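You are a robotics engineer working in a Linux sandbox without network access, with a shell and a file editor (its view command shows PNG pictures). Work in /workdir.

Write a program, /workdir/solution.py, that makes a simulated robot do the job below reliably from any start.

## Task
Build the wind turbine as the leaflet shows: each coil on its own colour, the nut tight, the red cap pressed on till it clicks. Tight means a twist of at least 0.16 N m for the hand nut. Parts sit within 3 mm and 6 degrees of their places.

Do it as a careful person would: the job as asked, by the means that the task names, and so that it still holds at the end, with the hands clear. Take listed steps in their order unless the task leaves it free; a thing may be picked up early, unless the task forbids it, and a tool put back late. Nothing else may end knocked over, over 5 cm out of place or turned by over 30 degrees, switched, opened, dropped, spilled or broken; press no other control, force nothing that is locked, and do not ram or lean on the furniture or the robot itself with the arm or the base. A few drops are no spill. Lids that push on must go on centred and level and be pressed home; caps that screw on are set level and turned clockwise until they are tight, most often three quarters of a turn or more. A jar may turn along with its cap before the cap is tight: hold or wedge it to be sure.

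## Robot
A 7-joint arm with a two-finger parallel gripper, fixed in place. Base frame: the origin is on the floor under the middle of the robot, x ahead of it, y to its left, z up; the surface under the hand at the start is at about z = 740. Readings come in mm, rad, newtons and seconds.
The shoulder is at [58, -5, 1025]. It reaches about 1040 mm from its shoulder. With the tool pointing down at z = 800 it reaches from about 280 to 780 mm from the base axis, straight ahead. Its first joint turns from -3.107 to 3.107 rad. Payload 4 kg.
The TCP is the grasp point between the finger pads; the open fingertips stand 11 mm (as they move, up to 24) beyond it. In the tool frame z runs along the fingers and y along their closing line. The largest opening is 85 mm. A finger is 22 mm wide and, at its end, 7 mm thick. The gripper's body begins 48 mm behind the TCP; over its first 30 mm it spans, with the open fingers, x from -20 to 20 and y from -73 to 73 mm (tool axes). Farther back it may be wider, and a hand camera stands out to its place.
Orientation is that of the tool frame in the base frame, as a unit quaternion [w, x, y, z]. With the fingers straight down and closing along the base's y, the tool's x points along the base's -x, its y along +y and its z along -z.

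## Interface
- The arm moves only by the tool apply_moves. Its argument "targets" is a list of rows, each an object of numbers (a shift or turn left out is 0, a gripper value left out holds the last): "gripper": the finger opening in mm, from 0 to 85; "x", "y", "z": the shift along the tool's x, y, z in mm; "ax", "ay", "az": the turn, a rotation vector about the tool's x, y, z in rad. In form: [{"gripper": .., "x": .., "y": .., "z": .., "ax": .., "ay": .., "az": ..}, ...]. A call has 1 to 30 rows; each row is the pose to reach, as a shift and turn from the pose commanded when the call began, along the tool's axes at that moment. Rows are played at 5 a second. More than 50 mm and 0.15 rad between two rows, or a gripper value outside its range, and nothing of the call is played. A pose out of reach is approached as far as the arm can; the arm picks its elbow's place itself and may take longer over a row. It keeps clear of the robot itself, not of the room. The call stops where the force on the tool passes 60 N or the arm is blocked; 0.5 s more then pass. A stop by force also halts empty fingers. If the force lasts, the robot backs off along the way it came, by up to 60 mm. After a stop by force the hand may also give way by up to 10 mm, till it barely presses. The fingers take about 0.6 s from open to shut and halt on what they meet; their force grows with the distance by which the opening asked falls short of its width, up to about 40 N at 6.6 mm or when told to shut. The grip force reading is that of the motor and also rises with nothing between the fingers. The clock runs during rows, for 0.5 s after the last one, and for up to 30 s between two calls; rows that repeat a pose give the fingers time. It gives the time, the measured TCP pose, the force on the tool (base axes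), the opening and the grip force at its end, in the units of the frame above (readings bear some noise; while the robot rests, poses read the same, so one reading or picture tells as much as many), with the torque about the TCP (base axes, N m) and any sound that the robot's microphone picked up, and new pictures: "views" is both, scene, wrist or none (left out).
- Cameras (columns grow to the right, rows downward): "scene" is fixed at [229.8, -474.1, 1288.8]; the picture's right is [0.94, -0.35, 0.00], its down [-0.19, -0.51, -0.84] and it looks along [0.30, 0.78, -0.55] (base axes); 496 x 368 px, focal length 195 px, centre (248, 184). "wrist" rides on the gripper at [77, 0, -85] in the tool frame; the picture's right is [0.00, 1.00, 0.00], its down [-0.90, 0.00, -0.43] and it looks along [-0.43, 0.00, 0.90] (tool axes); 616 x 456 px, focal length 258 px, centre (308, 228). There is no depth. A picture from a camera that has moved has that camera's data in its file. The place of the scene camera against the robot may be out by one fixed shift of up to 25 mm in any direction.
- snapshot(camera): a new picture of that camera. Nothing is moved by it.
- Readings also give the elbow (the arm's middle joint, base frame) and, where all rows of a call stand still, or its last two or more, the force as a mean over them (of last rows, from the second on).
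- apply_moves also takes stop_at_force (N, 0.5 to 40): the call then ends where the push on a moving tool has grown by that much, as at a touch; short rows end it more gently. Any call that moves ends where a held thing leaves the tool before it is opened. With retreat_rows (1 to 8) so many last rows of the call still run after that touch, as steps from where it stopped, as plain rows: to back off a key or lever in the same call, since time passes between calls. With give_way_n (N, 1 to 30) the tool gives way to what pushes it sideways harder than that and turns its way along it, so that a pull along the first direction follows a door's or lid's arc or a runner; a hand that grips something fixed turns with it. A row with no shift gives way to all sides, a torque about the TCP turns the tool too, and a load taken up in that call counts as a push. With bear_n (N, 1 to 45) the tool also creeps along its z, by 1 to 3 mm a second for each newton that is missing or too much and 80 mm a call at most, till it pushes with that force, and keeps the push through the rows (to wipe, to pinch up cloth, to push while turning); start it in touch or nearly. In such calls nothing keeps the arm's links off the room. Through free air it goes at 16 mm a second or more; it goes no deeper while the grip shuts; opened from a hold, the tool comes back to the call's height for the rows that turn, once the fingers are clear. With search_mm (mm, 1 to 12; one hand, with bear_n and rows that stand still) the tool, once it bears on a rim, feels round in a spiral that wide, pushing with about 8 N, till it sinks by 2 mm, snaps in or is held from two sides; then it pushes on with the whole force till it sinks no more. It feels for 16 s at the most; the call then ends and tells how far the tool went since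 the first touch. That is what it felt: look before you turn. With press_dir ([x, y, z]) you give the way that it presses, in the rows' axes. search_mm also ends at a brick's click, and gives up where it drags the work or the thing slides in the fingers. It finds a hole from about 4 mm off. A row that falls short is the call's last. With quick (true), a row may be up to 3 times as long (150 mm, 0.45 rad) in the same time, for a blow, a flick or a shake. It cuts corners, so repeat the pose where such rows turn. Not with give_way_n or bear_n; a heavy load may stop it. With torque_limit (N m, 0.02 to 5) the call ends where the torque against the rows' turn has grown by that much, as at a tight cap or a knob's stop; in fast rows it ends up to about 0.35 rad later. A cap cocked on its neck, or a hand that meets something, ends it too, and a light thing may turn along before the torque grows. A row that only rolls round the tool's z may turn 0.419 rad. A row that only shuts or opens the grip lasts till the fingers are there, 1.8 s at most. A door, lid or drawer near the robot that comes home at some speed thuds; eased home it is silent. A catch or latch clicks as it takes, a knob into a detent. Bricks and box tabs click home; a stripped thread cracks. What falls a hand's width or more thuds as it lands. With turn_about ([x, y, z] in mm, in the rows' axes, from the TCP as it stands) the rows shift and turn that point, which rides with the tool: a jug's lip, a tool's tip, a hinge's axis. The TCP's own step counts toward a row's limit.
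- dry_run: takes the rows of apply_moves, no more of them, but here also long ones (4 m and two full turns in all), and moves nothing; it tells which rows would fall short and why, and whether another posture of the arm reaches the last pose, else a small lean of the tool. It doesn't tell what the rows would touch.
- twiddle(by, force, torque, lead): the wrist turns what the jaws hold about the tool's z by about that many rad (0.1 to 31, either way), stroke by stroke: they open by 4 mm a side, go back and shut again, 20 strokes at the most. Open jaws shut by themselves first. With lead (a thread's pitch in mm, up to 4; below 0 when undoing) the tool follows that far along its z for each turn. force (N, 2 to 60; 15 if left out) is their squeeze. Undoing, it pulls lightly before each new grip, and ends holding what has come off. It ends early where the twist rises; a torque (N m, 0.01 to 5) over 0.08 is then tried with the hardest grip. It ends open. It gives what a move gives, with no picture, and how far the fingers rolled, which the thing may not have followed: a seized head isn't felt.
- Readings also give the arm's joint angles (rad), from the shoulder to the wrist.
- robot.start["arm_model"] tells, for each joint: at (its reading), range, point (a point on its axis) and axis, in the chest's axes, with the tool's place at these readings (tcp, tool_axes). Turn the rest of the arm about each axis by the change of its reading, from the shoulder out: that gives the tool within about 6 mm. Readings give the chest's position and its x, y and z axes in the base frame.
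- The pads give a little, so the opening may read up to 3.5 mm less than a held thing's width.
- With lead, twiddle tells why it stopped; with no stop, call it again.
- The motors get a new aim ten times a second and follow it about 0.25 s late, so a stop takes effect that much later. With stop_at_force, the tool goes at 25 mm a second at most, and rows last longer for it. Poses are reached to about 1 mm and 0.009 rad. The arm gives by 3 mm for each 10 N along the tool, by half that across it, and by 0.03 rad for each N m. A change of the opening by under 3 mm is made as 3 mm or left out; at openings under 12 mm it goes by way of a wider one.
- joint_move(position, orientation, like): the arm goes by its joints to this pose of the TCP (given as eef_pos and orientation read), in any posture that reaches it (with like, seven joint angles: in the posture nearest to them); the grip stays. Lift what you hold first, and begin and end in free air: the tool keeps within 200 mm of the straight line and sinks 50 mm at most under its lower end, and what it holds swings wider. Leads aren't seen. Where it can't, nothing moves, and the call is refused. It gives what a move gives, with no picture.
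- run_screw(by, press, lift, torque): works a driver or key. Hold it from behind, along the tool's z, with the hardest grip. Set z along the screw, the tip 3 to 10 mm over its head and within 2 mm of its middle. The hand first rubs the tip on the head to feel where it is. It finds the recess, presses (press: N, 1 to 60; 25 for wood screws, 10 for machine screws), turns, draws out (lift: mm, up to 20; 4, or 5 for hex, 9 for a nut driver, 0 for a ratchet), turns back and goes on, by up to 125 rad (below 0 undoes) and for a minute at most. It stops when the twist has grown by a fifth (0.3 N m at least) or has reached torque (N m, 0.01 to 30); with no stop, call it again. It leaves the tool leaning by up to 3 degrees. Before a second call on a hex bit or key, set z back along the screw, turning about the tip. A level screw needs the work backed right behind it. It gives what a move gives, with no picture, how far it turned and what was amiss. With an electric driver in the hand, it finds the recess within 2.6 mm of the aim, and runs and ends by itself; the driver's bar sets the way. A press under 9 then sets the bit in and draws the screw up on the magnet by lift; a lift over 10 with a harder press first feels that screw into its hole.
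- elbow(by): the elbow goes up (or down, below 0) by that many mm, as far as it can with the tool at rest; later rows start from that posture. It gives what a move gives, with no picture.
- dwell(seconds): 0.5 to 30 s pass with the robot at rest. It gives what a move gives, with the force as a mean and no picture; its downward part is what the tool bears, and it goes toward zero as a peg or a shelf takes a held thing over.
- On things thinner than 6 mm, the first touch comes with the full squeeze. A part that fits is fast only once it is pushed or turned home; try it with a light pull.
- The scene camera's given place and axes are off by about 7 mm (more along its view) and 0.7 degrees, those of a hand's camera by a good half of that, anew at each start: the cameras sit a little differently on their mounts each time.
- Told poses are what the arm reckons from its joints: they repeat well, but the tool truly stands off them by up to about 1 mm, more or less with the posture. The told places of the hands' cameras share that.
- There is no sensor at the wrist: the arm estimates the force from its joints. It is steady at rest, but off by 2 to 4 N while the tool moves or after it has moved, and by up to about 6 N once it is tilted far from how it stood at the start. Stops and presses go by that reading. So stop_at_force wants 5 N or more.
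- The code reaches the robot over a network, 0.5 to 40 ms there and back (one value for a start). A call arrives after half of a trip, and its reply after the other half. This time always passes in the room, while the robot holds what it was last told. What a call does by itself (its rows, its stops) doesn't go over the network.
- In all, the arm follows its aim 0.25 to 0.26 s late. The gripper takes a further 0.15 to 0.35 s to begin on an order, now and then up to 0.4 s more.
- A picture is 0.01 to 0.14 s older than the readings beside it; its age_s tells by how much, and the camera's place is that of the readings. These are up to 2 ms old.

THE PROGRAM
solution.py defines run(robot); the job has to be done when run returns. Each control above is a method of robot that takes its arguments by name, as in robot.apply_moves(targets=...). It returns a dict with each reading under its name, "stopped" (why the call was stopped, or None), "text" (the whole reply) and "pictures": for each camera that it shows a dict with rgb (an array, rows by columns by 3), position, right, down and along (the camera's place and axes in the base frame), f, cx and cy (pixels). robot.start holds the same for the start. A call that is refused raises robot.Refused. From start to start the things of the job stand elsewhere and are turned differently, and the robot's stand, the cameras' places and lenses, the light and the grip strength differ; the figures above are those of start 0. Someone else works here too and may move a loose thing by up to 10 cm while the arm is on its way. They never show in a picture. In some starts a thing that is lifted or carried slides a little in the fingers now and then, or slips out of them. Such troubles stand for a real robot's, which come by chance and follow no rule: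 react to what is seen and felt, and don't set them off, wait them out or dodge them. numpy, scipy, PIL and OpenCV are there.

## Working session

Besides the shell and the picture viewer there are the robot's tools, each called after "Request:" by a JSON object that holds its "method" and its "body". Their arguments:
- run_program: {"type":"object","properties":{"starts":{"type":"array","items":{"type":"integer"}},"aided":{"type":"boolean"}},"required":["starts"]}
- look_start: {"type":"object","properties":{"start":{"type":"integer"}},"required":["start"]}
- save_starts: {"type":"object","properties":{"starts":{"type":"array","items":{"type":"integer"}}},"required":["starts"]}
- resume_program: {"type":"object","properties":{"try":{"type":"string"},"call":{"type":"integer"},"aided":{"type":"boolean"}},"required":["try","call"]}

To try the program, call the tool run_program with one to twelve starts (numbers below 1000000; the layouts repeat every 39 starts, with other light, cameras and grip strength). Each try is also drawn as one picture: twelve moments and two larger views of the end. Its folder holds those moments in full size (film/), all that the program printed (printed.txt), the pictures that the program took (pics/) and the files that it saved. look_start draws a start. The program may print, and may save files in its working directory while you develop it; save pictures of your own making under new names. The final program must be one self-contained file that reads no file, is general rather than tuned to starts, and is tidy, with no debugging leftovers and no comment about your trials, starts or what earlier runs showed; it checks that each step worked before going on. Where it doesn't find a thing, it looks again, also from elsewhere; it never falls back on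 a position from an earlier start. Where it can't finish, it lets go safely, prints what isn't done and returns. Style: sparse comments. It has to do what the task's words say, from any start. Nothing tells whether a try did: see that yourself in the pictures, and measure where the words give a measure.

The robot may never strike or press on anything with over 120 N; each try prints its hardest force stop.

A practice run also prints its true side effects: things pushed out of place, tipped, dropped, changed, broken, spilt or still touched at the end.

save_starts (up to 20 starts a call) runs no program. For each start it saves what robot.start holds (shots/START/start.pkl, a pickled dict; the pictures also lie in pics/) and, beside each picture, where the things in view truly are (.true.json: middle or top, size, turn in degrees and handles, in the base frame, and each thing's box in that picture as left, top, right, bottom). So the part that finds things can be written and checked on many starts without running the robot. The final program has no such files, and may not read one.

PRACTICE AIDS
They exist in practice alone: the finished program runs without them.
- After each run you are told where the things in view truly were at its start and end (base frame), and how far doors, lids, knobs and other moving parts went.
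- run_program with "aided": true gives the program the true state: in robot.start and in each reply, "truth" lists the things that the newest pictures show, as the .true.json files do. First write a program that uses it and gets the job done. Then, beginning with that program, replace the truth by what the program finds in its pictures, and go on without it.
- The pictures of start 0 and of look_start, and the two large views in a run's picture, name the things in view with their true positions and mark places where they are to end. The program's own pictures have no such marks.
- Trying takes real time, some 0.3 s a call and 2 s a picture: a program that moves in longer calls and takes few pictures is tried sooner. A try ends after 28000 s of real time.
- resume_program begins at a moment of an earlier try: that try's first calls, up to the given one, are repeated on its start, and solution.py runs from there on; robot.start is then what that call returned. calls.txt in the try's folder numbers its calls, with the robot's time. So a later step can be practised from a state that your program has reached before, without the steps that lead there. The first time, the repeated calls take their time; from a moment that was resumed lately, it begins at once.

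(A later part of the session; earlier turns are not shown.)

```bash
cd /workdir && cat src/c_vision.py src/c2_survey.py
```

```text
# ---------------------------------------------------------------- seeing

def ray_hits_cylinders(eye, points, cylinders, beyond):
    """Whether the line from the eye to each point (or on past it) goes through a cylinder."""
    d = (points - eye)[:, None, :]
    o = eye[:2] - cylinders[:, :2]
    a, b = (d[..., :2] ** 2).sum(-1) + 1e-9, (d[..., :2] * o).sum(-1)
    square = b * b - a * ((o ** 2).sum(-1) - (cylinders[:, 2] - 0.45) ** 2)
    root = np.sqrt(np.maximum(square, 0))
    dz = np.where(abs(d[..., 2]) < 1e-6, 1e-6, d[..., 2])
    low, top = (cylinders[:, 3] + 0.45 - eye[2]) / dz, (cylinders[:, 4] - 0.45 - eye[2]) / dz
    enter = np.maximum(np.maximum((-b - root) / a, np.minimum(low, top)), 0)
    leave = np.minimum(np.minimum((-b + root) / a, np.maximum(low, top)), np.where(beyond, 9.0, 1.0)[..., None])
    return ((square > 0) & (enter < leave)).any(1)


def sample(image, uv):
    return map_coordinates(image, [uv[..., 1], uv[..., 0]], order=1, mode="nearest")


class View:
    """A wrist picture, with the tool's pose and the camera's mounting error applied."""

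    def __init__(self, picture, opening, mount, gains):
        axes = np.c_[picture["right"], picture["down"], picture["along"]]
        self.told = frame(picture["position"], Rotation.from_matrix(axes).as_matrix())
        self.tool = self.told @ inv(LENS)
        self.f, self.centre = picture["f"], np.array([picture["cx"], picture["cy"]]) - 0.5
        self.opening = opening
        self.rgb = cv2.GaussianBlur(picture["rgb"].astype(np.float32), (0, 0), 0.6)
        self.tint(gains)
        self.remount(mount)

    def tint(self, gains):
        self.rgb *= np.float32(gains)
        self.channels = [self.rgb @ np.float32(weights) for weights in CHANNELS.values()]

    def remount(self, mount):
        self.pose = self.told @ frame(mount[:3], rot(mount[3:] / 100))
        self.eye = self.pose[:3, 3]

    def project(self, points):
        local = (points - self.eye) @ self.pose[:3, :3]
        return self.f * local[..., :2] / np.maximum(local[..., 2:], 1.0) + self.centre

    def shows(self, points, margin=1.2, beyond=False):
        """Whether points lie in the picture and clear of the hand (or, with beyond, of its backdrop too)."""
        uv = self.project(points)
        inside = ((uv > 3) & (uv < np.array(self.rgb.shape[1::-1]) - 4)).all(-1)
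        back = inv(self.tool)
        eye = carry(back, self.eye)
        d = carry(back, points) - eye
        d[abs(d) < 1e-6] = 1e-6
        for lo, hi in hand_boxes(self.opening):
            a, b = (lo - margin - eye) / d, (hi + margin - eye) / d
            enter, leave = np.minimum(a, b).max(-1), np.maximum(a, b).min(-1)
            inside &= ~((enter < leave) & (leave > 0) & (beyond | (enter < 1)))
        return inside

    def edges(self, shape, pose, others=()):
        """The shape's visible edge points (own frame), their picture normals, channels and signs."""
        eye = carry(inv(pose), self.eye)
        points, normals, tags = shape.edges(eye)
        world, outline = carry(pose, points), tags[:, 2] > 0
        seen = self.shows(world, beyond=outline) & ~ray_hits_cylinders(eye, points, shape.solids, outline)
        for thing in others:
            if gap(thing.at, pose[:3, 3]) < 300:
                alike = outline & (thing.shape is shape)
                seen &= ~ray_hits_cylinders(self.eye, world, thing.cylinders() + [0, 0, 1.5, 0, 0.5], alike)
        across = unit(normals @ pose[:3, :3].T @ self.pose[:3, :2])
        return points[seen], across[seen], tags[seen, 0].astype(int), tags[seen, 1]

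    def contrast(self, uv, across, channel, sign, width=0.75):
        """The step across each edge; uv has the edge points along its first axis."""
        across = across.reshape((-1,) + (1,) * (uv.ndim - 2) + (2,)) * width
        step = np.zeros(uv.shape[:-1], np.float32)
        for c in np.unique(channel):
            k = channel == c
            step[k] = sample(self.channels[c], uv[k] - across[k]) - sample(self.channels[c], uv[k] + across[k])
        return step * sign.reshape((-1,) + (1,) * (uv.ndim - 2))

    def match(self, shape, pose, others, reach):
        """Pairs the shape's edge points with edges of the picture within reach pixels."""
        points, across, channel, sign = self.edges(shape, pose, others)
        uv, t = self.project(carry(pose, points)), np.arange(-reach, reach + 0.01, 0.25)
        step = self.contrast(uv[:, None] + across[:, None] * t[:, None], across, channel, sign)
        best = (step * (1 - 0.3 * (t / reach) ** 2)).argmax(1) if len(uv) else np.zeros(0, int)
        k, i = np.clip(best, 1, len(t) - 2), np.arange(len(uv))
        before, peak, after = step[i, k - 1], step[i, k], step[i, k + 1]
        offset = t[k] + 0.25 * np.clip((before - after) / (2 * (before - 2 * peak + after) - 1e-6), -1, 1)
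        good = (best == k) & (peak > 4)
        weight = np.minimum(peak[good] / 15, 1)
        return Match(self, points[good], (uv + across * offset[:, None])[good], across[good], weight, len(uv))


class Match(namedtuple("Match", "view points targets across weight visible")):
    def errors(self, pose):
        return ((self.view.project(carry(pose, self.points)) - self.targets) * self.across).sum(1)


Fit = namedtuple("Fit", "pose quality count")
ON_TABLE = (30, 30, 0, 0, 0, 1)


def nudged(pose, x):
    return frame(pose[:3, 3] + x[:3], rot(x[3:]) @ pose[:3, :3])


def search(views, shape, pose, others=(), span=6.0, turn=0.0, step=1.0, axes=np.eye(3)):
    """The best pose round a guess, on a grid of shifts along two of the axes and turns about the third."""
    ticks = [np.arange(-int(s / step), int(s / step) + 1) * step for s in np.broadcast_to(span, 2)]
    shifts = np.array(list(itertools.product(*ticks, [0]))) @ axes.T
    notch = 1.3 * step / shape.radius
    best = (-np.inf, pose)
    for a in sorted(np.arange(-int(turn / notch), int(turn / notch) + 1) * notch, key=abs):
        trial, score = nudged(pose, np.r_[0, 0, 0, axes[:, 2] * a]), np.zeros(len(shifts))
        for view in views:
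            points, across, channel, sign = view.edges(shape, trial, others)
            uv = view.project(carry(trial, points)[:, None] + shifts)
            score += np.tanh(view.contrast(uv, across, channel, sign, 1.3) / 25).sum(0)
        if score.max() > best[0]:
            best = (score.max(), shifted(trial, shifts[score.argmax()]))
    return best[1]


def refine(views, shape, guess, others=(), freedom=ON_TABLE, reaches=(3.5, 2, 1.5), axes=np.eye(3)):
    """Fits a shape's edges; freedom is how far it may be off along the axes and about them."""
    freedom = np.array(freedom, float) * [1, 1, 1, 1, 1, shape.period is not None]
    free = np.eye(6)[freedom > 0] * freedom @ np.kron(np.eye(2), axes.T)
    x = np.zeros(len(free))
    for reach in reaches:
        matches = [view.match(shape, nudged(guess, x @ free), others, reach) for view in views]
        if sum(len(m.points) for m in matches) < 8:
            return Fit(guess, 0.0, sum(m.visible for m in matches))
        for _ in range(2):
            pose = nudged(guess, x @ free)
            weights = [m.weight / np.hypot(1, m.errors(pose) / (0.35 * reach)) for m in matches]

            def residuals(x):
                moved = nudged(guess, x @ free)
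                return np.concatenate([m.errors(moved) * w for m, w in zip(matches, weights)] + [1.5 * x])

            x = least_squares(residuals, x, max_nfev=6).x
    pose, count = nudged(guess, x @ free), sum(m.visible for m in matches)
    return Fit(pose, sum((m.weight * (abs(m.errors(pose)) < 0.9)).sum() for m in matches) / count, count)


def turn_to_pegs(views, pose):
    """The magnets look alike every 30 degrees; the true turn is the one with pegs on the smooth disc."""
    pegs = np.array([polar(r, a, z) + polar(1.5, b) for r in (INNER_PEGS, OUTER_PEGS)
                     for a in THIRDS for z in (11, 14, 17) for b in THIRDS])
    hub, slopes = np.array([[0, 0, 15, 0, 28.0]]), [np.hypot(*np.gradient(v.channels[0])) for v in views]

    def roughness(trial):
        points, values = carry(trial, pegs), [0.0]
        for view, slope in zip(views, slopes):
            hidden = ray_hits_cylinders(carry(inv(trial), view.eye), pegs, hub, False)
            values += list(np.log1p(sample(slope, view.project(points[view.shows(points, 4) & ~hidden]))))
        return np.mean(values)

    return max((pose @ flat([0, 0, 0], k * 30 * DEG) for k in range(4)), key=roughness)


def calibrate(views, base, mount, height_freedom):
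    """The camera's mounting error and the base's pose that best explain views of the base."""
    shape, x = SHAPES["base"], np.r_[mount, np.zeros(4)]

    def apply(x):
        for view in views:
            view.remount(x[:6])
        return nudged(base, np.r_[x[6:8], x[8] * height_freedom, 0, 0, x[9] / 100])

    for reach in (3.5, 2.5, 1.5):
        pose = apply(x)
        starts = [search([v], shape, pose, (), 14, step=2) if reach > 3 else pose for v in views]
        matches = [v.match(shape, start, (), reach) for v, start in zip(views, starts)]

        def residuals(x):
            moved = apply(x)
            return np.concatenate([m.errors(moved) * m.weight for m in matches] + [x[:9] * 0.1])

        x = least_squares(residuals, x, loss="soft_l1", f_scale=0.4).x
    pose = apply(x)
    return x[:6], pose, max(np.median(abs(m.errors(pose))) for m in matches if len(m.points) > 20)


# ---------------------------------------------------------------- finding things on the table

CELL, CORNER, CELLS = 1.5, np.array([180.0, -720.0]), (600, 1060)


def radial_probes(*rings):
    """Point pairs (stronger, weaker) and a channel, from rings of (radius, radius, channel)."""
    return [(polar(strong, a), polar(weak, a), channel)
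            for strong, weak, channel in rings for a in np.arange(16) * np.pi / 8]


# For each kind: the height at which to look, the probes, and the turns to try.
PROBES = {
    "base": (BASE_TOP, [(seat_offset(k) + polar(17, a), seat_offset(k) + polar(28, a), COLOURS[k % 3])
                        for k in range(6) for a in k * 60 * DEG + np.arange(4) * np.pi / 2],
             np.arange(0, 180, 6) * DEG),
    "scoop": (45, [(polar(27, a), polar(r, a), "teal") for r in (15, 39) for a in np.linspace(0, np.pi, 9)]
              + [(polar(27, a), polar(27, b), "teal") for a, b in ((0, -0.6), (np.pi, np.pi + 0.6))],
              np.arange(0, 360, 12) * DEG),
    "magnet disc": (6, radial_probes((90, 80, "light"), (92, 68, "light")), [0]),
    "pegged disc": (5, radial_probes((80, 90, "light"), (68, 92, "light")), [0]),
    "cover disc": (5, radial_probes((80, 90, "warm")), [0]),
    "bearing": (12, radial_probes((13.6, 10.2, "light"), (6.9, 10.2, "light")), [0]),
    "bush": (10, radial_probes((8.5, 14.5, "yellow"), (8.5, 14.5, "warm")), [0]),
    "nut": (8, radial_probes((20, 11, "light")), [0]),
    "cap": (10, radial_probes((6, 15, "red")), [0]),
    **{c + " coil": (16, radial_probes((14.5, 22, c), (10, 2, c)), [0]) for c in COLOURS}}


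class Chart:
    """Views laid over each other on a level grid, leaving out the hand and the built parts."""

    def __init__(self, views, table, built=()):
        self.views, self.table, self.layers = views, table, {}
        self.masks = [self.weights(view, built) for view in views]

    def weights(self, view, built):
        """Per pixel: most where the table is seen steeply."""
        rows, columns = view.rgb.shape[:2]
        uv = np.stack(np.meshgrid(np.arange(2, columns, 4), np.arange(2, rows, 4)), -1) - 0.5
        rays = unit(np.dstack([(uv - view.centre) / view.f, np.ones(uv.shape[:2])])) @ view.pose[:3, :3].T
        weight = view.shows(view.eye + 400 * rays, margin=5) * np.maximum(-rays[..., 2], 0) ** 4
        for thing in built:
            cylinders = thing.cylinders() + [0, 0, 2, 0, 0]
            cylinders = cylinders[cylinders[:, 4] > self.table + 1]
            weight *= ~ray_hits_cylinders(view.eye, view.eye + rays.reshape(-1, 3) * 900, cylinders,
                                          False).reshape(weight.shape)
        return cv2.resize(weight.astype(np.float32), (columns, rows), interpolation=cv2.INTER_NEAREST)

    def warp(self, view, image, height):
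        K = np.array([[view.f, 0, view.centre[0]], [0, view.f, view.centre[1]], [0, 0, 1]])
        plane = np.c_[[0, CELL, 0], [CELL, 0, 0], np.r_[CORNER, self.table + height] - view.eye]
        H = K @ view.pose[:3, :3].T @ plane
        ahead = H[2, 0] * np.arange(CELLS[1]) + H[2, 1] * np.arange(CELLS[0])[:, None] + H[2, 2] > 0
        return cv2.warpPerspective(image, H, CELLS[::-1], flags=cv2.INTER_LINEAR | cv2.WARP_INVERSE_MAP) * ahead

    def layer(self, channel, height):
        if (channel, height) not in self.layers:
            total, weight = np.zeros(CELLS, np.float32), np.full(CELLS, 1e-4, np.float32)
            for view, mask in zip(self.views, self.masks):
                total += self.warp(view, view.channels[CHANNEL_INDEX[channel]] * mask, height)
                weight += self.warp(view, mask, height)
            self.layers[channel, height] = np.where(weight > 0.02, total / weight, np.float32(np.nan))
        return self.layers[channel, height]

    def value(self, channel, height, point):
        return sample(self.layer(channel, height), ((point[:2] - CORNER) / CELL)[None, ::-1])[0]

    def candidates(self, kind, count):
        height, probes, turns = PROBES[kind]
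        pad = 66
        layers = {c: np.pad(self.layer(c, height), pad, constant_values=np.nan) for c in {p[2] for p in probes}}

        def moved(channel, offset):
            i, j = np.round(offset[:2] / CELL).astype(int) + pad
            return layers[channel][i:i + CELLS[0], j:j + CELLS[1]]

        best, yaw = np.zeros(CELLS, np.float32), np.zeros(CELLS)
        for turn in turns:
            R, score = rot(UP * turn), np.zeros(CELLS, np.float32)
            for strong, weak, channel in probes:
                step = moved(channel, R @ strong) - moved(channel, R @ weak)
                score += np.fmin(np.fmax(step, -25), 25 + 0.1 * np.fmax(step, 0))
            yaw[score > best] = turn
            best = np.maximum(best, score)
        found = []
        while len(found) < count and best.max() > 5 * len(probes):
            i, j = np.unravel_index(best.argmax(), CELLS)
            found.append((flat(np.r_[CORNER + CELL * np.array([i, j]), self.table], yaw[i, j]),
                          best[i, j] / len(probes) / 25))
            cv2.circle(best, (int(j), int(i)), int(SHAPES[kind].radius / CELL), 0, -1)
        return found

    def best_views(self, point, count=3):
        seeing = [v for v in self.views if v.shows(point + UP * 10, margin=5)]
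        return sorted(seeing, key=lambda v: gap(v.eye, point))[:count]

    def examine(self, kind, guess, others):
        shape, views = SHAPES[kind], self.best_views(guess[:3, 3])
        if not views:
            return Fit(guess, 0.0, 0)
        turn = {"scoop": 14 * DEG, "base": 6 * DEG}.get(kind, 0.0)
        guess = search(views, shape, guess, others, 4.5, turn, 1.5)
        if kind.endswith("disc"):
            guess = search(views, shape, guess, others, 0, 60 * DEG, 1.5)
        fit = refine(views, shape, guess, others, reaches=(2, 1.5))
        return fit._replace(pose=turn_to_pegs(views, fit.pose)) if kind == "magnet disc" else fit

    def find(self, wanted, known, least=0.5):
        """Up to the wanted number of each kind, best fits first, clear of what is known."""
        things = list(known)
        for group in (["base"], ["cover disc"], ["magnet disc", "pegged disc"], ["scoop"],
                      [k for k in wanted if SHAPES[k].radius < 20]):
            fits = []
            for kind in filter(wanted.get, group):
                for guess, score in self.candidates(kind, KIT[kind] + 5):
                    if not any(overlap(Thing(kind, guess), t) for t in things):
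                        fit = self.examine(kind, guess, things)
                        fits.append((fit.quality * min(score, 1), Thing(kind, fit.pose)))
            left = dict(wanted)
            for merit, thing in sorted(fits, key=lambda f: -f[0]):
                thing.merit = merit  #dbg
                if merit > least and left[thing.kind] and not any(overlap(thing, t) for t in things):
                    left[thing.kind] -= 1
                    things.append(thing)
        return things[len(known):]

    def stub_behind(self, base):
        """Whether the black stub on the base's rim is on the side of its -x."""
        ahead, behind = (self.value("light", 12, carry(base.pose, np.array([x, 0, 0]))) for x in (93, -93))
        return behind < ahead

    def clutter(self, things):
        """Points on whatever else stands on or behind the table, and the cells of bare table."""
        bare = np.zeros(CELLS, bool)
        for view, mask in zip(self.views, self.masks):
            rgb = cv2.blur(view.rgb, (3, 3))
            light = rgb.mean(2)
            grey = (np.ptp(rgb, axis=2) < 0.1 * light + 2) & (mask > 0.05)
            level = np.median(light[:len(light) // 2][grey[:len(light) // 2]])
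            grey &= (light > 0.55 * level) & (light < 1.28 * level)
            grey = cv2.morphologyEx(grey.astype(np.float32), cv2.MORPH_OPEN, np.ones((9, 9)))
            bare |= self.warp(view, grey, 0) > 0.5
        bare = bare.astype(np.uint8)
        for thing in things:
            i, j = ((thing.at[:2] - CORNER) / CELL).astype(int)
            cv2.circle(bare, (int(j), int(i)), int((thing.shape.radius + 14) / CELL), 1, -1)
        _, labels, stats, _ = cv2.connectedComponentsWithStats(cv2.morphologyEx(bare, cv2.MORPH_OPEN, disk(5)))
        bare = (labels > 0) & (stats[labels, cv2.CC_STAT_AREA] > 15000)
        bare = cv2.morphologyEx(bare.astype(np.uint8), cv2.MORPH_CLOSE, disk(17)) > 0
        depth = distance_transform_edt(~bare)[::8, ::8] * CELL
        behind = np.maximum.accumulate(bare, 0)[::8, ::8] & (depth > 3) & (depth < 200)
        tops = self.table + np.minimum(10 + 1.7 * depth[behind], 270)
        return np.c_[CORNER + 8 * CELL * np.argwhere(behind), tops], bare


def disk(radius):
    return cv2.getStructuringElement(cv2.MORPH_ELLIPSE, (2 * radius + 1,) * 2)


def overlap(a, b):
    if gap(a.at, b.at) > a.shape.radius + b.shape.radius:
        return False
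    p, q = a.cylinders(), b.cylinders()
    apart = np.linalg.norm(p[:, None, :2] - q[:, :2], axis=-1) - p[:, None, 2] - q[:, 2]
    apart = np.maximum(apart, np.maximum(p[:, None, 3] - q[:, 4], q[:, 3] - p[:, None, 4]))
    return apart.min() < -3 or (a.kind == b.kind and np.linalg.norm(a.at - b.at) < 20)


def white_balance(views, table):
    """Gains that make the table grey, with a brightness of 130."""
    points = np.array([(x, y, table) for x in range(420, 780, 10) for y in range(-400, 600, 10)], float)
    colours = []
    for view in views:
        u, v = view.project(points[view.shows(points, margin=5)]).astype(int).T
        colours.append(view.rgb[v, u])
    colours = np.concatenate(colours) + 1
    tint = np.median(colours / colours.mean(1, keepdims=True), 0)
    return 130 / tint / np.median(colours.mean(1))
```

```bash
cd /workdir && cat src/d_arm.py src/e_plan.py
```

```text
# ---------------------------------------------------------------- moving

GIVE = 0.3  # mm per newton along the tool


class Arm:
    """Moves the tool to poses in the base frame and keeps track of the commanded one."""

    def __init__(self, robot):
        self.robot, self.bias, self.heard = robot, np.eye(4), ""
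        self.note(robot.start)
        self.aim = self.pose.copy()

    def note(self, reply):
        w, x, y, z = reply["orientation"]
        self.reply, self.opening = reply, reply["grip_width"]
        self.force = np.array(reply["ft_force"])
        self.heard += str(reply.get("heard") or "")
        if reply.get("heard"):  #dbg
            log("HEARD", reply["heard"])  #dbg
        self.pose = frame(reply["eef_pos"] + self.bias[:3, 3],
                          self.bias[:3, :3] @ Rotation.from_quat([x, y, z, w]).as_matrix())

    def settle(self, reply, aim=None):
        self.note(reply)
        short = bool(reply["stopped"]) or "out of reach" in reply["text"]
        if short:  #dbg
            log("SHORT", reply["stopped"] or reply["text"][-200:].replace("\n", " | "))  #dbg
        if aim is None or short:
            self.aim = self.pose.copy()
        else:
            # The arm lands with some scatter round what was commanded, so small errors count only a little.
            error = np.r_[(self.pose - aim)[:3, 3], rotvec(self.pose[:3, :3] @ aim[:3, :3].T)]
            share = 1.0 if np.linalg.norm(error[:3]) > 2.5 else 0.15
            self.aim = nudged(aim, error * share * (np.linalg.norm(self.force) < 4.5))
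        return not short

    def play(self, poses, opening=None, **options):
        """Runs through the poses, a row each; tells whether the last was reached."""
        for start in range(0, len(poses), 30):
            chunk, rows = poses[start:start + 30], []
            for pose in chunk:
                step = inv(self.aim) @ pose
                values = np.r_[step[:3, 3], rotvec(step[:3, :3])]
                rows.append(dict(zip(("x", "y", "z", "ax", "ay", "az"), values.tolist())))
                if opening is not None:
                    rows[-1]["gripper"] = float(opening)
            if not self.settle(self.robot.apply_moves(targets=rows, **options), chunk[-1]):
                return False
        return True

    def line(self, goal, step=25.0, rest=0, **options):
        d, turn = goal[:3, 3] - self.aim[:3, 3], rotvec(goal[:3, :3] @ self.aim[:3, :3].T)
        n = int(max(np.linalg.norm(d) / step, np.linalg.norm(turn) / 0.12)) + 1
        poses = [frame(self.aim[:3, 3] + d * t, rot(turn * t) @ self.aim[:3, :3])
                 for t in np.arange(1, n + 1) / n]
        return self.play(poses + [goal] * rest, **options)

    def rise(self, by, **options):
        return self.line(raised(self.aim, by), **options)

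    def grip(self, opening):
        self.play([self.aim] * 3, max(opening, 0))

    def bear(self, force, **options):
        """Presses straight down with a force, then eases off."""
        down = (-self.aim[2, :3]).tolist()
        self.settle(self.robot.apply_moves(targets=[{}] * 6, bear_n=force, press_dir=down, **options))
        log("   bear", force, options, self.pose[:3, 3], self.force, self.reply["text"].split("chest axes")[1][55:].replace("\n", " | "))  #dbg
        rest, self.aim = self.aim, raised(self.aim, -GIVE * max(self.force[2], 0))
        self.line(rest)

    def roll(self, by, opening, sink=0.0, **options):
        """Sets the grip, then turns about the tool's z; tells how far, and whether all the way."""
        start, before = raised(self.aim, -sink), to_state(self.aim)[3]
        n = int(abs(by) / 0.41) + 1
        done = self.play([self.aim] + [start @ flat([0, 0, 0], by * k / n) for k in range(not sink, n + 1)],
                         opening, **options)
        log("   roll", round(by, 2), done, round(before - to_state(self.pose)[3], 2), self.pose[:3, 3], self.force, self.reply["wrist_torque"], self.opening)  #dbg
        return before - to_state(self.pose)[3], done

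    def elbow_up(self, goal):
        """Goes to a pose by the joints, in the posture that the planning assumes."""
        x, y, z, w = Rotation.from_matrix(goal[:3, :3]).as_quat().tolist()
        like = posture(goal[:3, 3], goal[:3, :3])[0].tolist()
        self.settle(self.robot.joint_move(position=goal[:3, 3].tolist(), orientation=[w, x, y, z], like=like))

    def mind_elbow(self, in_free_air):
        if in_free_air and abs(wrap(self.reply["joint angles"][2])) > 0.5:
            self.elbow_up(self.aim)
        elif self.reply["elbow"][2] < posture(self.aim[:3, 3], self.aim[:3, :3])[2][2] - 14:
            self.note(self.robot.elbow(by=200))

    def picture(self):
        self.note(self.robot.apply_moves(targets=[{}], views="wrist"))
        return self.reply["pictures"]["wrist"]

    def adopt(self, tool):
        """Learns the readings' offset from a picture's data, which do not have it."""
        log("   pic", pose_error(tool, self.aim), "q", np.round(self.reply["joint angles"], 1), "F", self.force)  #dbg
        error = 0.3 * np.r_[(tool - self.pose)[:3, 3], rotvec(tool[:3, :3] @ self.pose[:3, :3].T)]
        self.bias, self.aim, self.pose = nudged(self.bias, error), nudged(self.aim, error), tool.copy()
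# ---------------------------------------------------------------- planning

FAR, CRUISE, SHAFT_REACH = 30.0, 82.0, 645.0
LEANS = {"scoop": (0, 18, -18), "nut": (0,), "cap": (0,), "bush": (0, 35),
         **{c + " coil": (0, 18, -18, 35, -35) for c in COLOURS}}
ANY_LEAN = (0, -18, 35, -35, -48, -60)
Grasp = namedtuple("Grasp", "hold width opening cost")
Plan = namedtuple("Plan", "part grasp tool seat")
Pull = namedtuple("Pull", "tool shift")


class Seat(namedtuple("Seat", "kind parent offset")):
    """A place for a part: on a built part or, without a parent, on the table."""

    @property
    def pose(self):
        return self.parent.pose @ self.offset if self.parent else self.offset

    @property
    def on_shaft(self):
        return bool(self.parent) and gap(self.offset[:3, 3], (0, 0)) < 1


def pinch(at, yaw, lean, height, width):
    """The tool pose whose pads close on the upright line through a point, their lowest corner at a height."""
    R, side = attitude(yaw, lean), 1 if lean >= 0 else -1
    offset = side * (11 - 7.5 * min(abs(lean) / (35 * DEG), 1))
    return frame(at + polar(offset, yaw, height) - R @ [side * 11, 0, tip_length(width)], R)


def grasps(kind, leans=None):
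    """The ways to hold a part, in its own frame and leaving out symmetric twins."""
    shape, found = SHAPES[kind], []
    for lean in np.array(leans or LEANS.get(kind, (35,))) * DEG:
        if kind == "scoop":
            for a, flip in itertools.product(np.arange(54, 127, 12) * DEG, (-1, 1)):
                hold = pinch(polar(SCOOP_ARC - 1.3, a), a + flip * np.pi / 2, lean, 36, 7)
                found.append(Grasp(hold, 6, 22, 25 * abs(lean) + 3 * abs(a - np.pi / 2)))
        elif kind.endswith("disc"):
            # The pads have to come down between the inner pegs.
            ways = [(a, 0, 0) for a in range(0, 120, 15)] if shape.pegs is None else \
                [(0, 0, 0), (-6, 0, 2), (6, 0, 2), (60, -1.3, 0)]
            for turn, shift, cost in ways if abs(lean) > 30 * DEG else ():
                yaw = turn * DEG + (shape.pegs or 0)
                hold = pinch(polar(shift, yaw), yaw + np.pi * (lean < 0), lean, shape.thickness + 5.5, 26)
                found.append(Grasp(hold, 26, 40, cost + 12 * abs(lean)))
        else:
            width = 2 * shape.radius
            found.append(Grasp(pinch(np.zeros(3), 0.0, lean, 2.5, width), width, width + 14, 12 * abs(lean)))
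    return found


def twins(shape, pose):
    """The poses in which a part looks the same."""
    return np.array([pose @ flat([0, 0, 0], a) for a in np.arange(0, 6.28, shape.period or 10 * DEG)])


def raised(poses, by):
    return poses + np.outer([0, 0, by, 0], [0, 0, 0, 1])


def backed(poses):
    """Tool poses drawn back along the fingers till these are clear of the shaft."""
    return poses @ frame([0, 0, -70 if np.max(abs(heading(poses)[1])) > 0.3 else -42])


def lowest(poses, spheres):
    return (poses[:, 2, 3, None] + poses[:, 2, :3] @ spheres[:, :3].T - spheres[:, 3]).min(1)


def cylinder_gaps(points, cylinders):
    side = np.linalg.norm(points[:, None, :2] - cylinders[:, :2], axis=-1) - cylinders[:, 2]
    above = np.maximum(points[:, 2:] - cylinders[:, 4], cylinders[:, 3] - points[:, 2:])
    return (np.hypot(side.clip(0), above.clip(0)) + np.maximum(side, above).clip(None, 0)).min(1)


def to_state(T):
    """A tool pose as radius, azimuth, height, yaw from the azimuth and lean."""
    p, (yaw, lean) = T[..., :3, 3], heading(T)
    radius = np.linalg.norm((p - SHOULDER)[..., :2], axis=-1)
    return np.stack([radius, azimuth(p), p[..., 2], wrap(yaw - azimuth(p)), lean], -1)


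def to_poses(states):
    radius, az, z, yaw, lean = states.T
    poses = np.tile(np.eye(4), (len(states), 1, 1))
    poses[:, :3, 3], poses[:, :3, :3] = polar(radius, az, z) + [SHOULDER[0], 0, 0], attitude(yaw + az, lean)
    return poses


def rows_between(a, b):
    radius, az, z, yaw, lean = np.moveaxis(b - a, -1, 0)
    length = np.sqrt(radius ** 2 + z ** 2 + (np.maximum(a[..., 0], b[..., 0]) * az) ** 2)
    return np.maximum(length / 36, np.hypot(az + yaw, lean) / 0.125)


def between(a, b, density=1):
    n = int(rows_between(a, b) * density) + 1
    return a + (b - a) * (np.arange(1, n + 1) / n)[:, None]


def connect(start, goal, advance, table):
    """Grows a tree of free moves from either state till they meet; advance tells how far a move gets."""
    rng, trees = np.random.default_rng(0), ([[start]], [[goal]])
    low, high = np.minimum(start, goal), np.maximum(start, goal)
    low, high = [340, low[1] - 0.3, table + 110, low[3] - 0.4, -0.4], [700, high[1] + 0.3, table + 380, high[3] + 0.4, 0.6]

    def grow(tree, target):
        branch = tree[rows_between(np.array([b[-1] for b in tree]), target).argmin()]
        tip = advance(branch[-1], target)
        if tip is not branch[-1]:
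            tree.append(branch := branch + [tip])
        return branch

    for k in range(2500):
        tree, other = trees[k % 2], trees[1 - k % 2]
        if k < 6:
            target = tree[0][0] + [0, 0, 60 * (k // 2), 0, 0]
        elif rng.random() < 0.5:
            target = rng.uniform(low, high)
        else:
            target = tree[rng.integers(len(tree))][-1] + rng.normal(0, [50, 0.1, 40, 0.2, 0.12])
        branch = grow(tree, target)
        meeting = grow(other, branch[-1])
        if meeting[-1] is branch[-1]:
            return (branch + meeting[-2::-1])[::-1 if k % 2 else 1]
    raise Trouble("there is no free way for the arm")


def shorten(path, advance):
    """Cuts a path's corners where the way is free; each corner costs a pause."""
    def cost(p):
        return sum(rows_between(a, b) + 3 for a, b in zip(p, p[1:]))

    rng, tried = np.random.default_rng(0), set()
    for _ in range(90):
        if len(path) < 3:
            break
        i, j = np.sort(rng.choice(len(path) - 1, 2, replace=False))
        s, t = rng.uniform(-1, 1, 2).clip(0)
        a, b = path[i] + s * (path[i + 1] - path[i]), path[j + 1] + t * (path[j] - path[j + 1])
        trial = path[:i + 1] + [a] * int(s > 0) + [b] * int(t > 0) + path[j + 1:]
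        if cost(trial) < cost(path) - 1 and (*a, *b) not in tried:
            tried.add((*a, *b))
            path = trial if advance(a, b) is b else path
    return path


class Bench:
    """What stands on the table, and the ways round it."""

    def __init__(self, table):
        self.table, self.things = table, []
        self.set_clutter(np.zeros((0, 3)), np.ones(CELLS, bool))

    def set_clutter(self, tops, bare):
        columns = [tops[tops[:, 2] - d > self.table] - UP * d for d in range(0, 270, 30)]
        self.clutter, self.bare = cKDTree(np.vstack(columns + [[0, 0, 0]])), bare

    def loose(self, kind=None):
        return [t for t in self.things if not t.built and kind in (None, t.kind)]

    def stack(self):
        return [t for t in self.things if t.built]

    def plate(self):
        """The topmost of the base and the built discs."""
        return [t for t in self.stack() if t.shape.radius > 80][-1]

    def besides(self, *things):
        return [t for t in self.things if t not in things]

    @staticmethod
    def missing(things):
        return {kind: n - sum(t.kind == kind for t in things) for kind, n in KIT.items()}

    def add_to_stack(self, part):
        part.built = True
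        self.things = self.besides(part) + [part]

    def move_stack(self, change):
        for thing in self.stack():
            thing.pose = change @ thing.pose

    def open_seats(self):
        """The seats that the leaflet's current step still has to fill."""
        stack, plate = self.stack(), self.plate()
        base, missing = stack[0], self.missing(stack)

        def vacant(seats):
            return [s for s in seats if not any(
                t.kind == s.kind and np.linalg.norm(t.at - s.pose[:3, 3]) < 10 for t in stack)]

        for colour in COLOURS:
            if missing[colour + " coil"]:
                return vacant([Seat(colour + " coil", base, flat(seat_offset(k)))
                               for k in range(6) if COLOURS[k % 3] == colour])
        if missing["bearing"] == 2:
            return [Seat("bearing", base, flat(UP * 28))]
        if plate is base:
            return [Seat("magnet disc", base, flat(UP * 40, -90 * DEG))]
        if missing["cover disc"]:
            pegs, top = plate.shape.pegs, plate.shape.thickness
            scoops = vacant([Seat("scoop", plate, flat(polar(49, a + pegs, top), a + pegs)) for a in THIRDS])
            above = "pegged disc" if missing["pegged disc"] else "cover disc"
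            return scoops or [Seat(above, plate, flat(UP * (top + SCOOP_HEIGHT), pegs))]
        return [Seat(kind, plate, flat(UP * height))
                for kind, height in (("bearing", 23), ("bush", 35), ("nut", 47), ("cap", 63)) if missing[kind]][:1]

    def clearance(self, poses, spheres, things):
        """The least gap round the arm at each pose; far below 0 where the pose is out of reach."""
        p, R = poses[:, :3, 3], poses[:, :3, :3]
        _, room, elbow, wrist = posture(p, R)
        ok, result = room >= -0.03, np.full(len(poses), -99.0)
        if not ok.any():
            return result
        forearm = wrist[:, None] + (elbow - wrist)[:, None] * np.linspace(0.15, 1, 6)[:, None]
        centres = np.concatenate([p[:, None] + spheres[:, :3] @ R.transpose(0, 2, 1), forearm], 1)[ok]
        radii = np.broadcast_to(np.r_[spheres[:, 3], [52] * 6], centres.shape[:2])
        low = centres[..., 2] - radii
        gaps = np.minimum(low - self.table + 14, FAR)
        for thing in things:
            near = low < thing.at[2] + thing.shape.height + FAR
            near &= np.linalg.norm(centres[..., :2] - thing.at[:2], axis=-1) - radii < thing.shape.radius + FAR
            if near.any():
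                gaps[near] = np.minimum(gaps[near], cylinder_gaps(centres[near], thing.cylinders()) - radii[near])
        distance = self.clutter.query(centres, distance_upper_bound=90)[0]
        result[ok] = np.minimum(gaps, distance - radii - 6).min(1)
        return result

    def worst(self, stages, spheres, things):
        """The least clearance over several stages, each an array with a pose for every option."""
        least = np.full(len(stages[0]), FAR)
        for poses in stages:
            alive = least > 0
            if alive.any():
                least[alive] = np.minimum(least[alive], self.clearance(poses[alive], spheres, things))
        return least

    def route(self, start, goal, spheres, things):
        """Tool poses, a row each, that lead from start to goal clear of everything and above the parts."""
        ends = np.array([start, goal])
        slack, floors = np.minimum(self.clearance(ends, spheres, things) - 1, 5), lowest(ends, spheres) - 1

        def free(poses):
            away = np.linalg.norm(poses[:, None, :2, 3] - ends[:, :2, 3], axis=-1)
            ok = lowest(poses, spheres) >= np.minimum((floors + away).min(1), self.table + CRUISE - 6)
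            ok &= posture(poses[:, :3, 3], poses[:, :3, :3])[1] > -0.02
            return ok & (self.clearance(poses, spheres, things) >= np.minimum((slack + 0.25 * away).min(1), 16))

        def advance(a, b):
            states = between(a, b, 3)
            for k in range(0, len(states), 12):
                ok = free(to_poses(states[k:k + 12]))
                if not ok.all():
                    return states[k + ok.argmin() - 1] if k + ok.argmin() else a
            return b

        path = shorten(connect(*to_state(ends), advance, self.table), advance)
        rows = [s for a, b in zip(path, path[1:]) for s in [*between(a, b), b, b]]
        return list(to_poses(np.array(rows))[:-3]) + [goal]

    def rate(self, stages, opening, things):
        """A cost for each option: low with room to spare, infinite without."""
        clear = self.worst(stages, hand_spheres(opening), things)
        room = np.min([posture(poses[:, :3, 3], poses[:, :3, :3])[1] for poses in stages], 0)
        return np.where((clear > 1) & (room > 0), 30 / (1 + clear.clip(0, 14)) + 14 * (0.45 - room).clip(0), np.inf)

    def rate_picks(self, tools, grasp, things):
        return self.rate([raised(tools, d) for d in (0, CRUISE, 15, 35, 58)], grasp.opening, things)

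    def hemmed_in(self, kind, pose):
        """Whether the finished turbine would keep the hand from a part that stands there."""
        base = self.things[0]
        tower = [base] + [Thing("cover disc", raised(base.pose, z)) for z in range(40, 174, 19)]
        return gap(pose[:3, 3], base.at) < 330 and not any(
            (self.rate_picks(twins(SHAPES[kind], pose) @ g.hold, g, tower) < 16).any() for g in grasps(kind, ANY_LEAN))

    def entry_height(self, seat):
        """How far over its seat a part has to be to come in from the side."""
        return self.things[0].at[2] + SHAFT_TOP + 10 - seat.pose[2, 3] if seat.on_shaft else 24.0

    def rate_places(self, seats, hold, grasp, part=None):
        """The seats in all their equivalent turns, the tool's pose at each, and their costs."""
        seats = [seat._replace(offset=o) for seat in seats for o in twins(SHAPES[seat.kind], seat.offset)]
        tools, height = np.array([seat.pose @ hold for seat in seats]), self.entry_height(seats[0])
        stages = [raised(tools, d) for d in np.linspace(0, height, 2 + int(height / 40))]
        if seats[0].on_shaft:
            others = [t for t in self.loose() if t is not part]
            return seats, tools, self.rate(stages + [backed(tools)], grasp.opening, others)
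        return seats, tools, self.rate(stages + [raised(tools, 50)], grasp.width + 8, self.besides(part))

    def plan(self, parts, seats, leans=None):
        """The part, grasp and seat that leave the most room, with a short way between them; or None."""
        best, least = None, np.inf
        for grasp in grasps(seats[0].kind, leans):
            if grasp.cost > least:
                continue
            places, ends, place_costs = self.rate_places(seats, grasp.hold, grasp)
            for part in parts if np.isfinite(place_costs).any() else ():
                tools = twins(part.shape, part.pose) @ grasp.hold
                costs = (grasp.cost + self.rate_picks(tools, grasp, self.besides(part))[:, None] + place_costs
                         + 0.06 * rows_between(to_state(tools)[:, None], to_state(ends)))
                i, j = np.unravel_index(costs.argmin(), costs.shape)
                if costs[i, j] < least:
                    best, least = Plan(part, grasp, tools[i], places[j]), costs[i, j]
        log("plan", seats[0].kind, leans, round(least, 1))  #dbg
        return best

    def free_seats(self, part):
        """Places on the bare table within easy reach, the roomiest first."""
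        edge = distance_transform_edt(self.bare)[::8, ::8].ravel() * CELL
        spots = CORNER + 8 * CELL * np.argwhere(np.ones_like(self.bare[::8, ::8]))
        room, reach = edge - 10, np.linalg.norm(spots - SHOULDER[:2], axis=1)
        for thing in self.besides(part):
            room = np.minimum(room, np.linalg.norm(spots - thing.at[:2], axis=1) - thing.shape.radius)
        room -= part.shape.radius
        merit = np.minimum(room, 60) - 0.4 * (abs(reach - 520) - 90).clip(0)
        merit -= 0.02 * np.linalg.norm(spots - part.at[:2], axis=1)
        merit[room < 12] = -np.inf
        seats = []
        while len(seats) < 8 and np.isfinite(merit.max()):
            spot = spots[merit.argmax()]
            merit[np.linalg.norm(spots - spot, axis=1) < 60] = -np.inf
            seats += [Seat(part.kind, None, flat(np.r_[spot, self.table], a))
                      for a in np.arange(0, part.shape.period or 0.1, 30 * DEG)]
        return seats

    def plan_handover(self, parts, seats):
        """A plan that sets one of the parts down where it can be taken with a grasp that suits a seat."""
        fitting = [g for g in grasps(seats[0].kind) if np.isfinite(self.rate_places(seats, g.hold, g)[2]).any()]
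        for part in sorted(parts, key=lambda t: gap(t.at, SHOULDER)) if fitting else ():
            spots = self.free_seats(part)
            poses = np.array([twins(part.shape, spot.pose) for spot in spots]).reshape(-1, 4, 4)
            costs = np.min([g.cost + self.rate_picks(poses @ g.hold, g, self.besides(part)) for g in fitting], 0)
            costs = costs.reshape(len(spots), -1).min(1)
            good = [spot for spot, cost in zip(spots, costs) if cost < costs.min() + 3]
            if good and (plan := self.plan([part], good, ANY_LEAN)):
                return plan
        return None

    def plan_clearing(self, points):
        """A plan that takes the loose part nearest to the points out of the way."""
        def distance(p):
            return min(gap(p, point) for point in points)

        for part in sorted(self.loose(), key=lambda t: distance(t.at) - t.shape.radius)[:5]:
            spots = [s for s in self.free_seats(part) if distance(s.pose[:3, 3]) > distance(part.at) + 60]
            if spots and distance(part.at) > 1 and (plan := self.plan([part], spots, ANY_LEAN)):
                return plan
        return None

    def plan_ahead(self, seats):
        """A plan that uses or moves a part while the stack is still low enough to get at it; or None."""
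        for part in self.loose() if len(self.stack()) > 7 else ():
            if self.hemmed_in(part.kind, part.pose):
                spots = [s for s in self.free_seats(part) if not self.hemmed_in(s.kind, s.pose)]
                plan = self.plan([part], seats) if part.kind == seats[0].kind else None
                if plan := plan or spots and self.plan([part], spots, ANY_LEAN):
                    return plan
        return None

    def plan_pull(self):
        """A grip on the shaft and a free shift that bring it within the upright hand's reach; or None."""
        base, loose = self.things[0], self.loose()
        tools = np.array([pinch(base.at, yaw, 35 * DEG, 36, 10) for yaw in np.arange(0, 6.28, 10 * DEG)])
        for length, side in itertools.product(range(10, 160, 5), (0, 15, -15, 30, -30, 45, -45)):
            shift = -polar(length, azimuth(base.at) + side * DEG)
            if gap(base.at + shift, SHOULDER) > SHAFT_REACH - 10 or any(
                    gap(base.at + shift * k, t.at) < 93 + t.shape.radius for t in loose for k in (0.5, 1)):
                continue
            ends = np.array([shifted(tool, shift) for tool in tools])
            costs = self.rate([tools, ends, backed(tools), backed(ends)], 30, loose)
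            if np.isfinite(costs.min()):
                return Pull(tools[costs.argmin()], shift)
        return None

    def next_plan(self, seats):
        """A plan that fills one of the seats, or does what is needed first."""
        kind, base = seats[0].kind, self.things[0]
        parts = self.loose(kind)
        if not parts:
            raise Trouble(f"no {kind} was found")
        if gap(base.at, SHOULDER) > SHAFT_REACH and len(self.stack()) <= 7:
            plan = self.plan_pull() or (self.plan(parts, seats) if kind != "bearing" else None) \
                or self.plan_clearing([base.at - polar(90, azimuth(base.at))])
        else:
            plan = self.plan_ahead(seats) or self.plan(parts, seats)
        plan = plan or self.plan_handover(parts, seats) \
            or self.plan_clearing([t.at for t in parts] + [seat.pose[:3, 3] for seat in seats])
        if plan is None:
            raise Trouble(f"there is no way to bring a {kind} to its place")
        return plan
```

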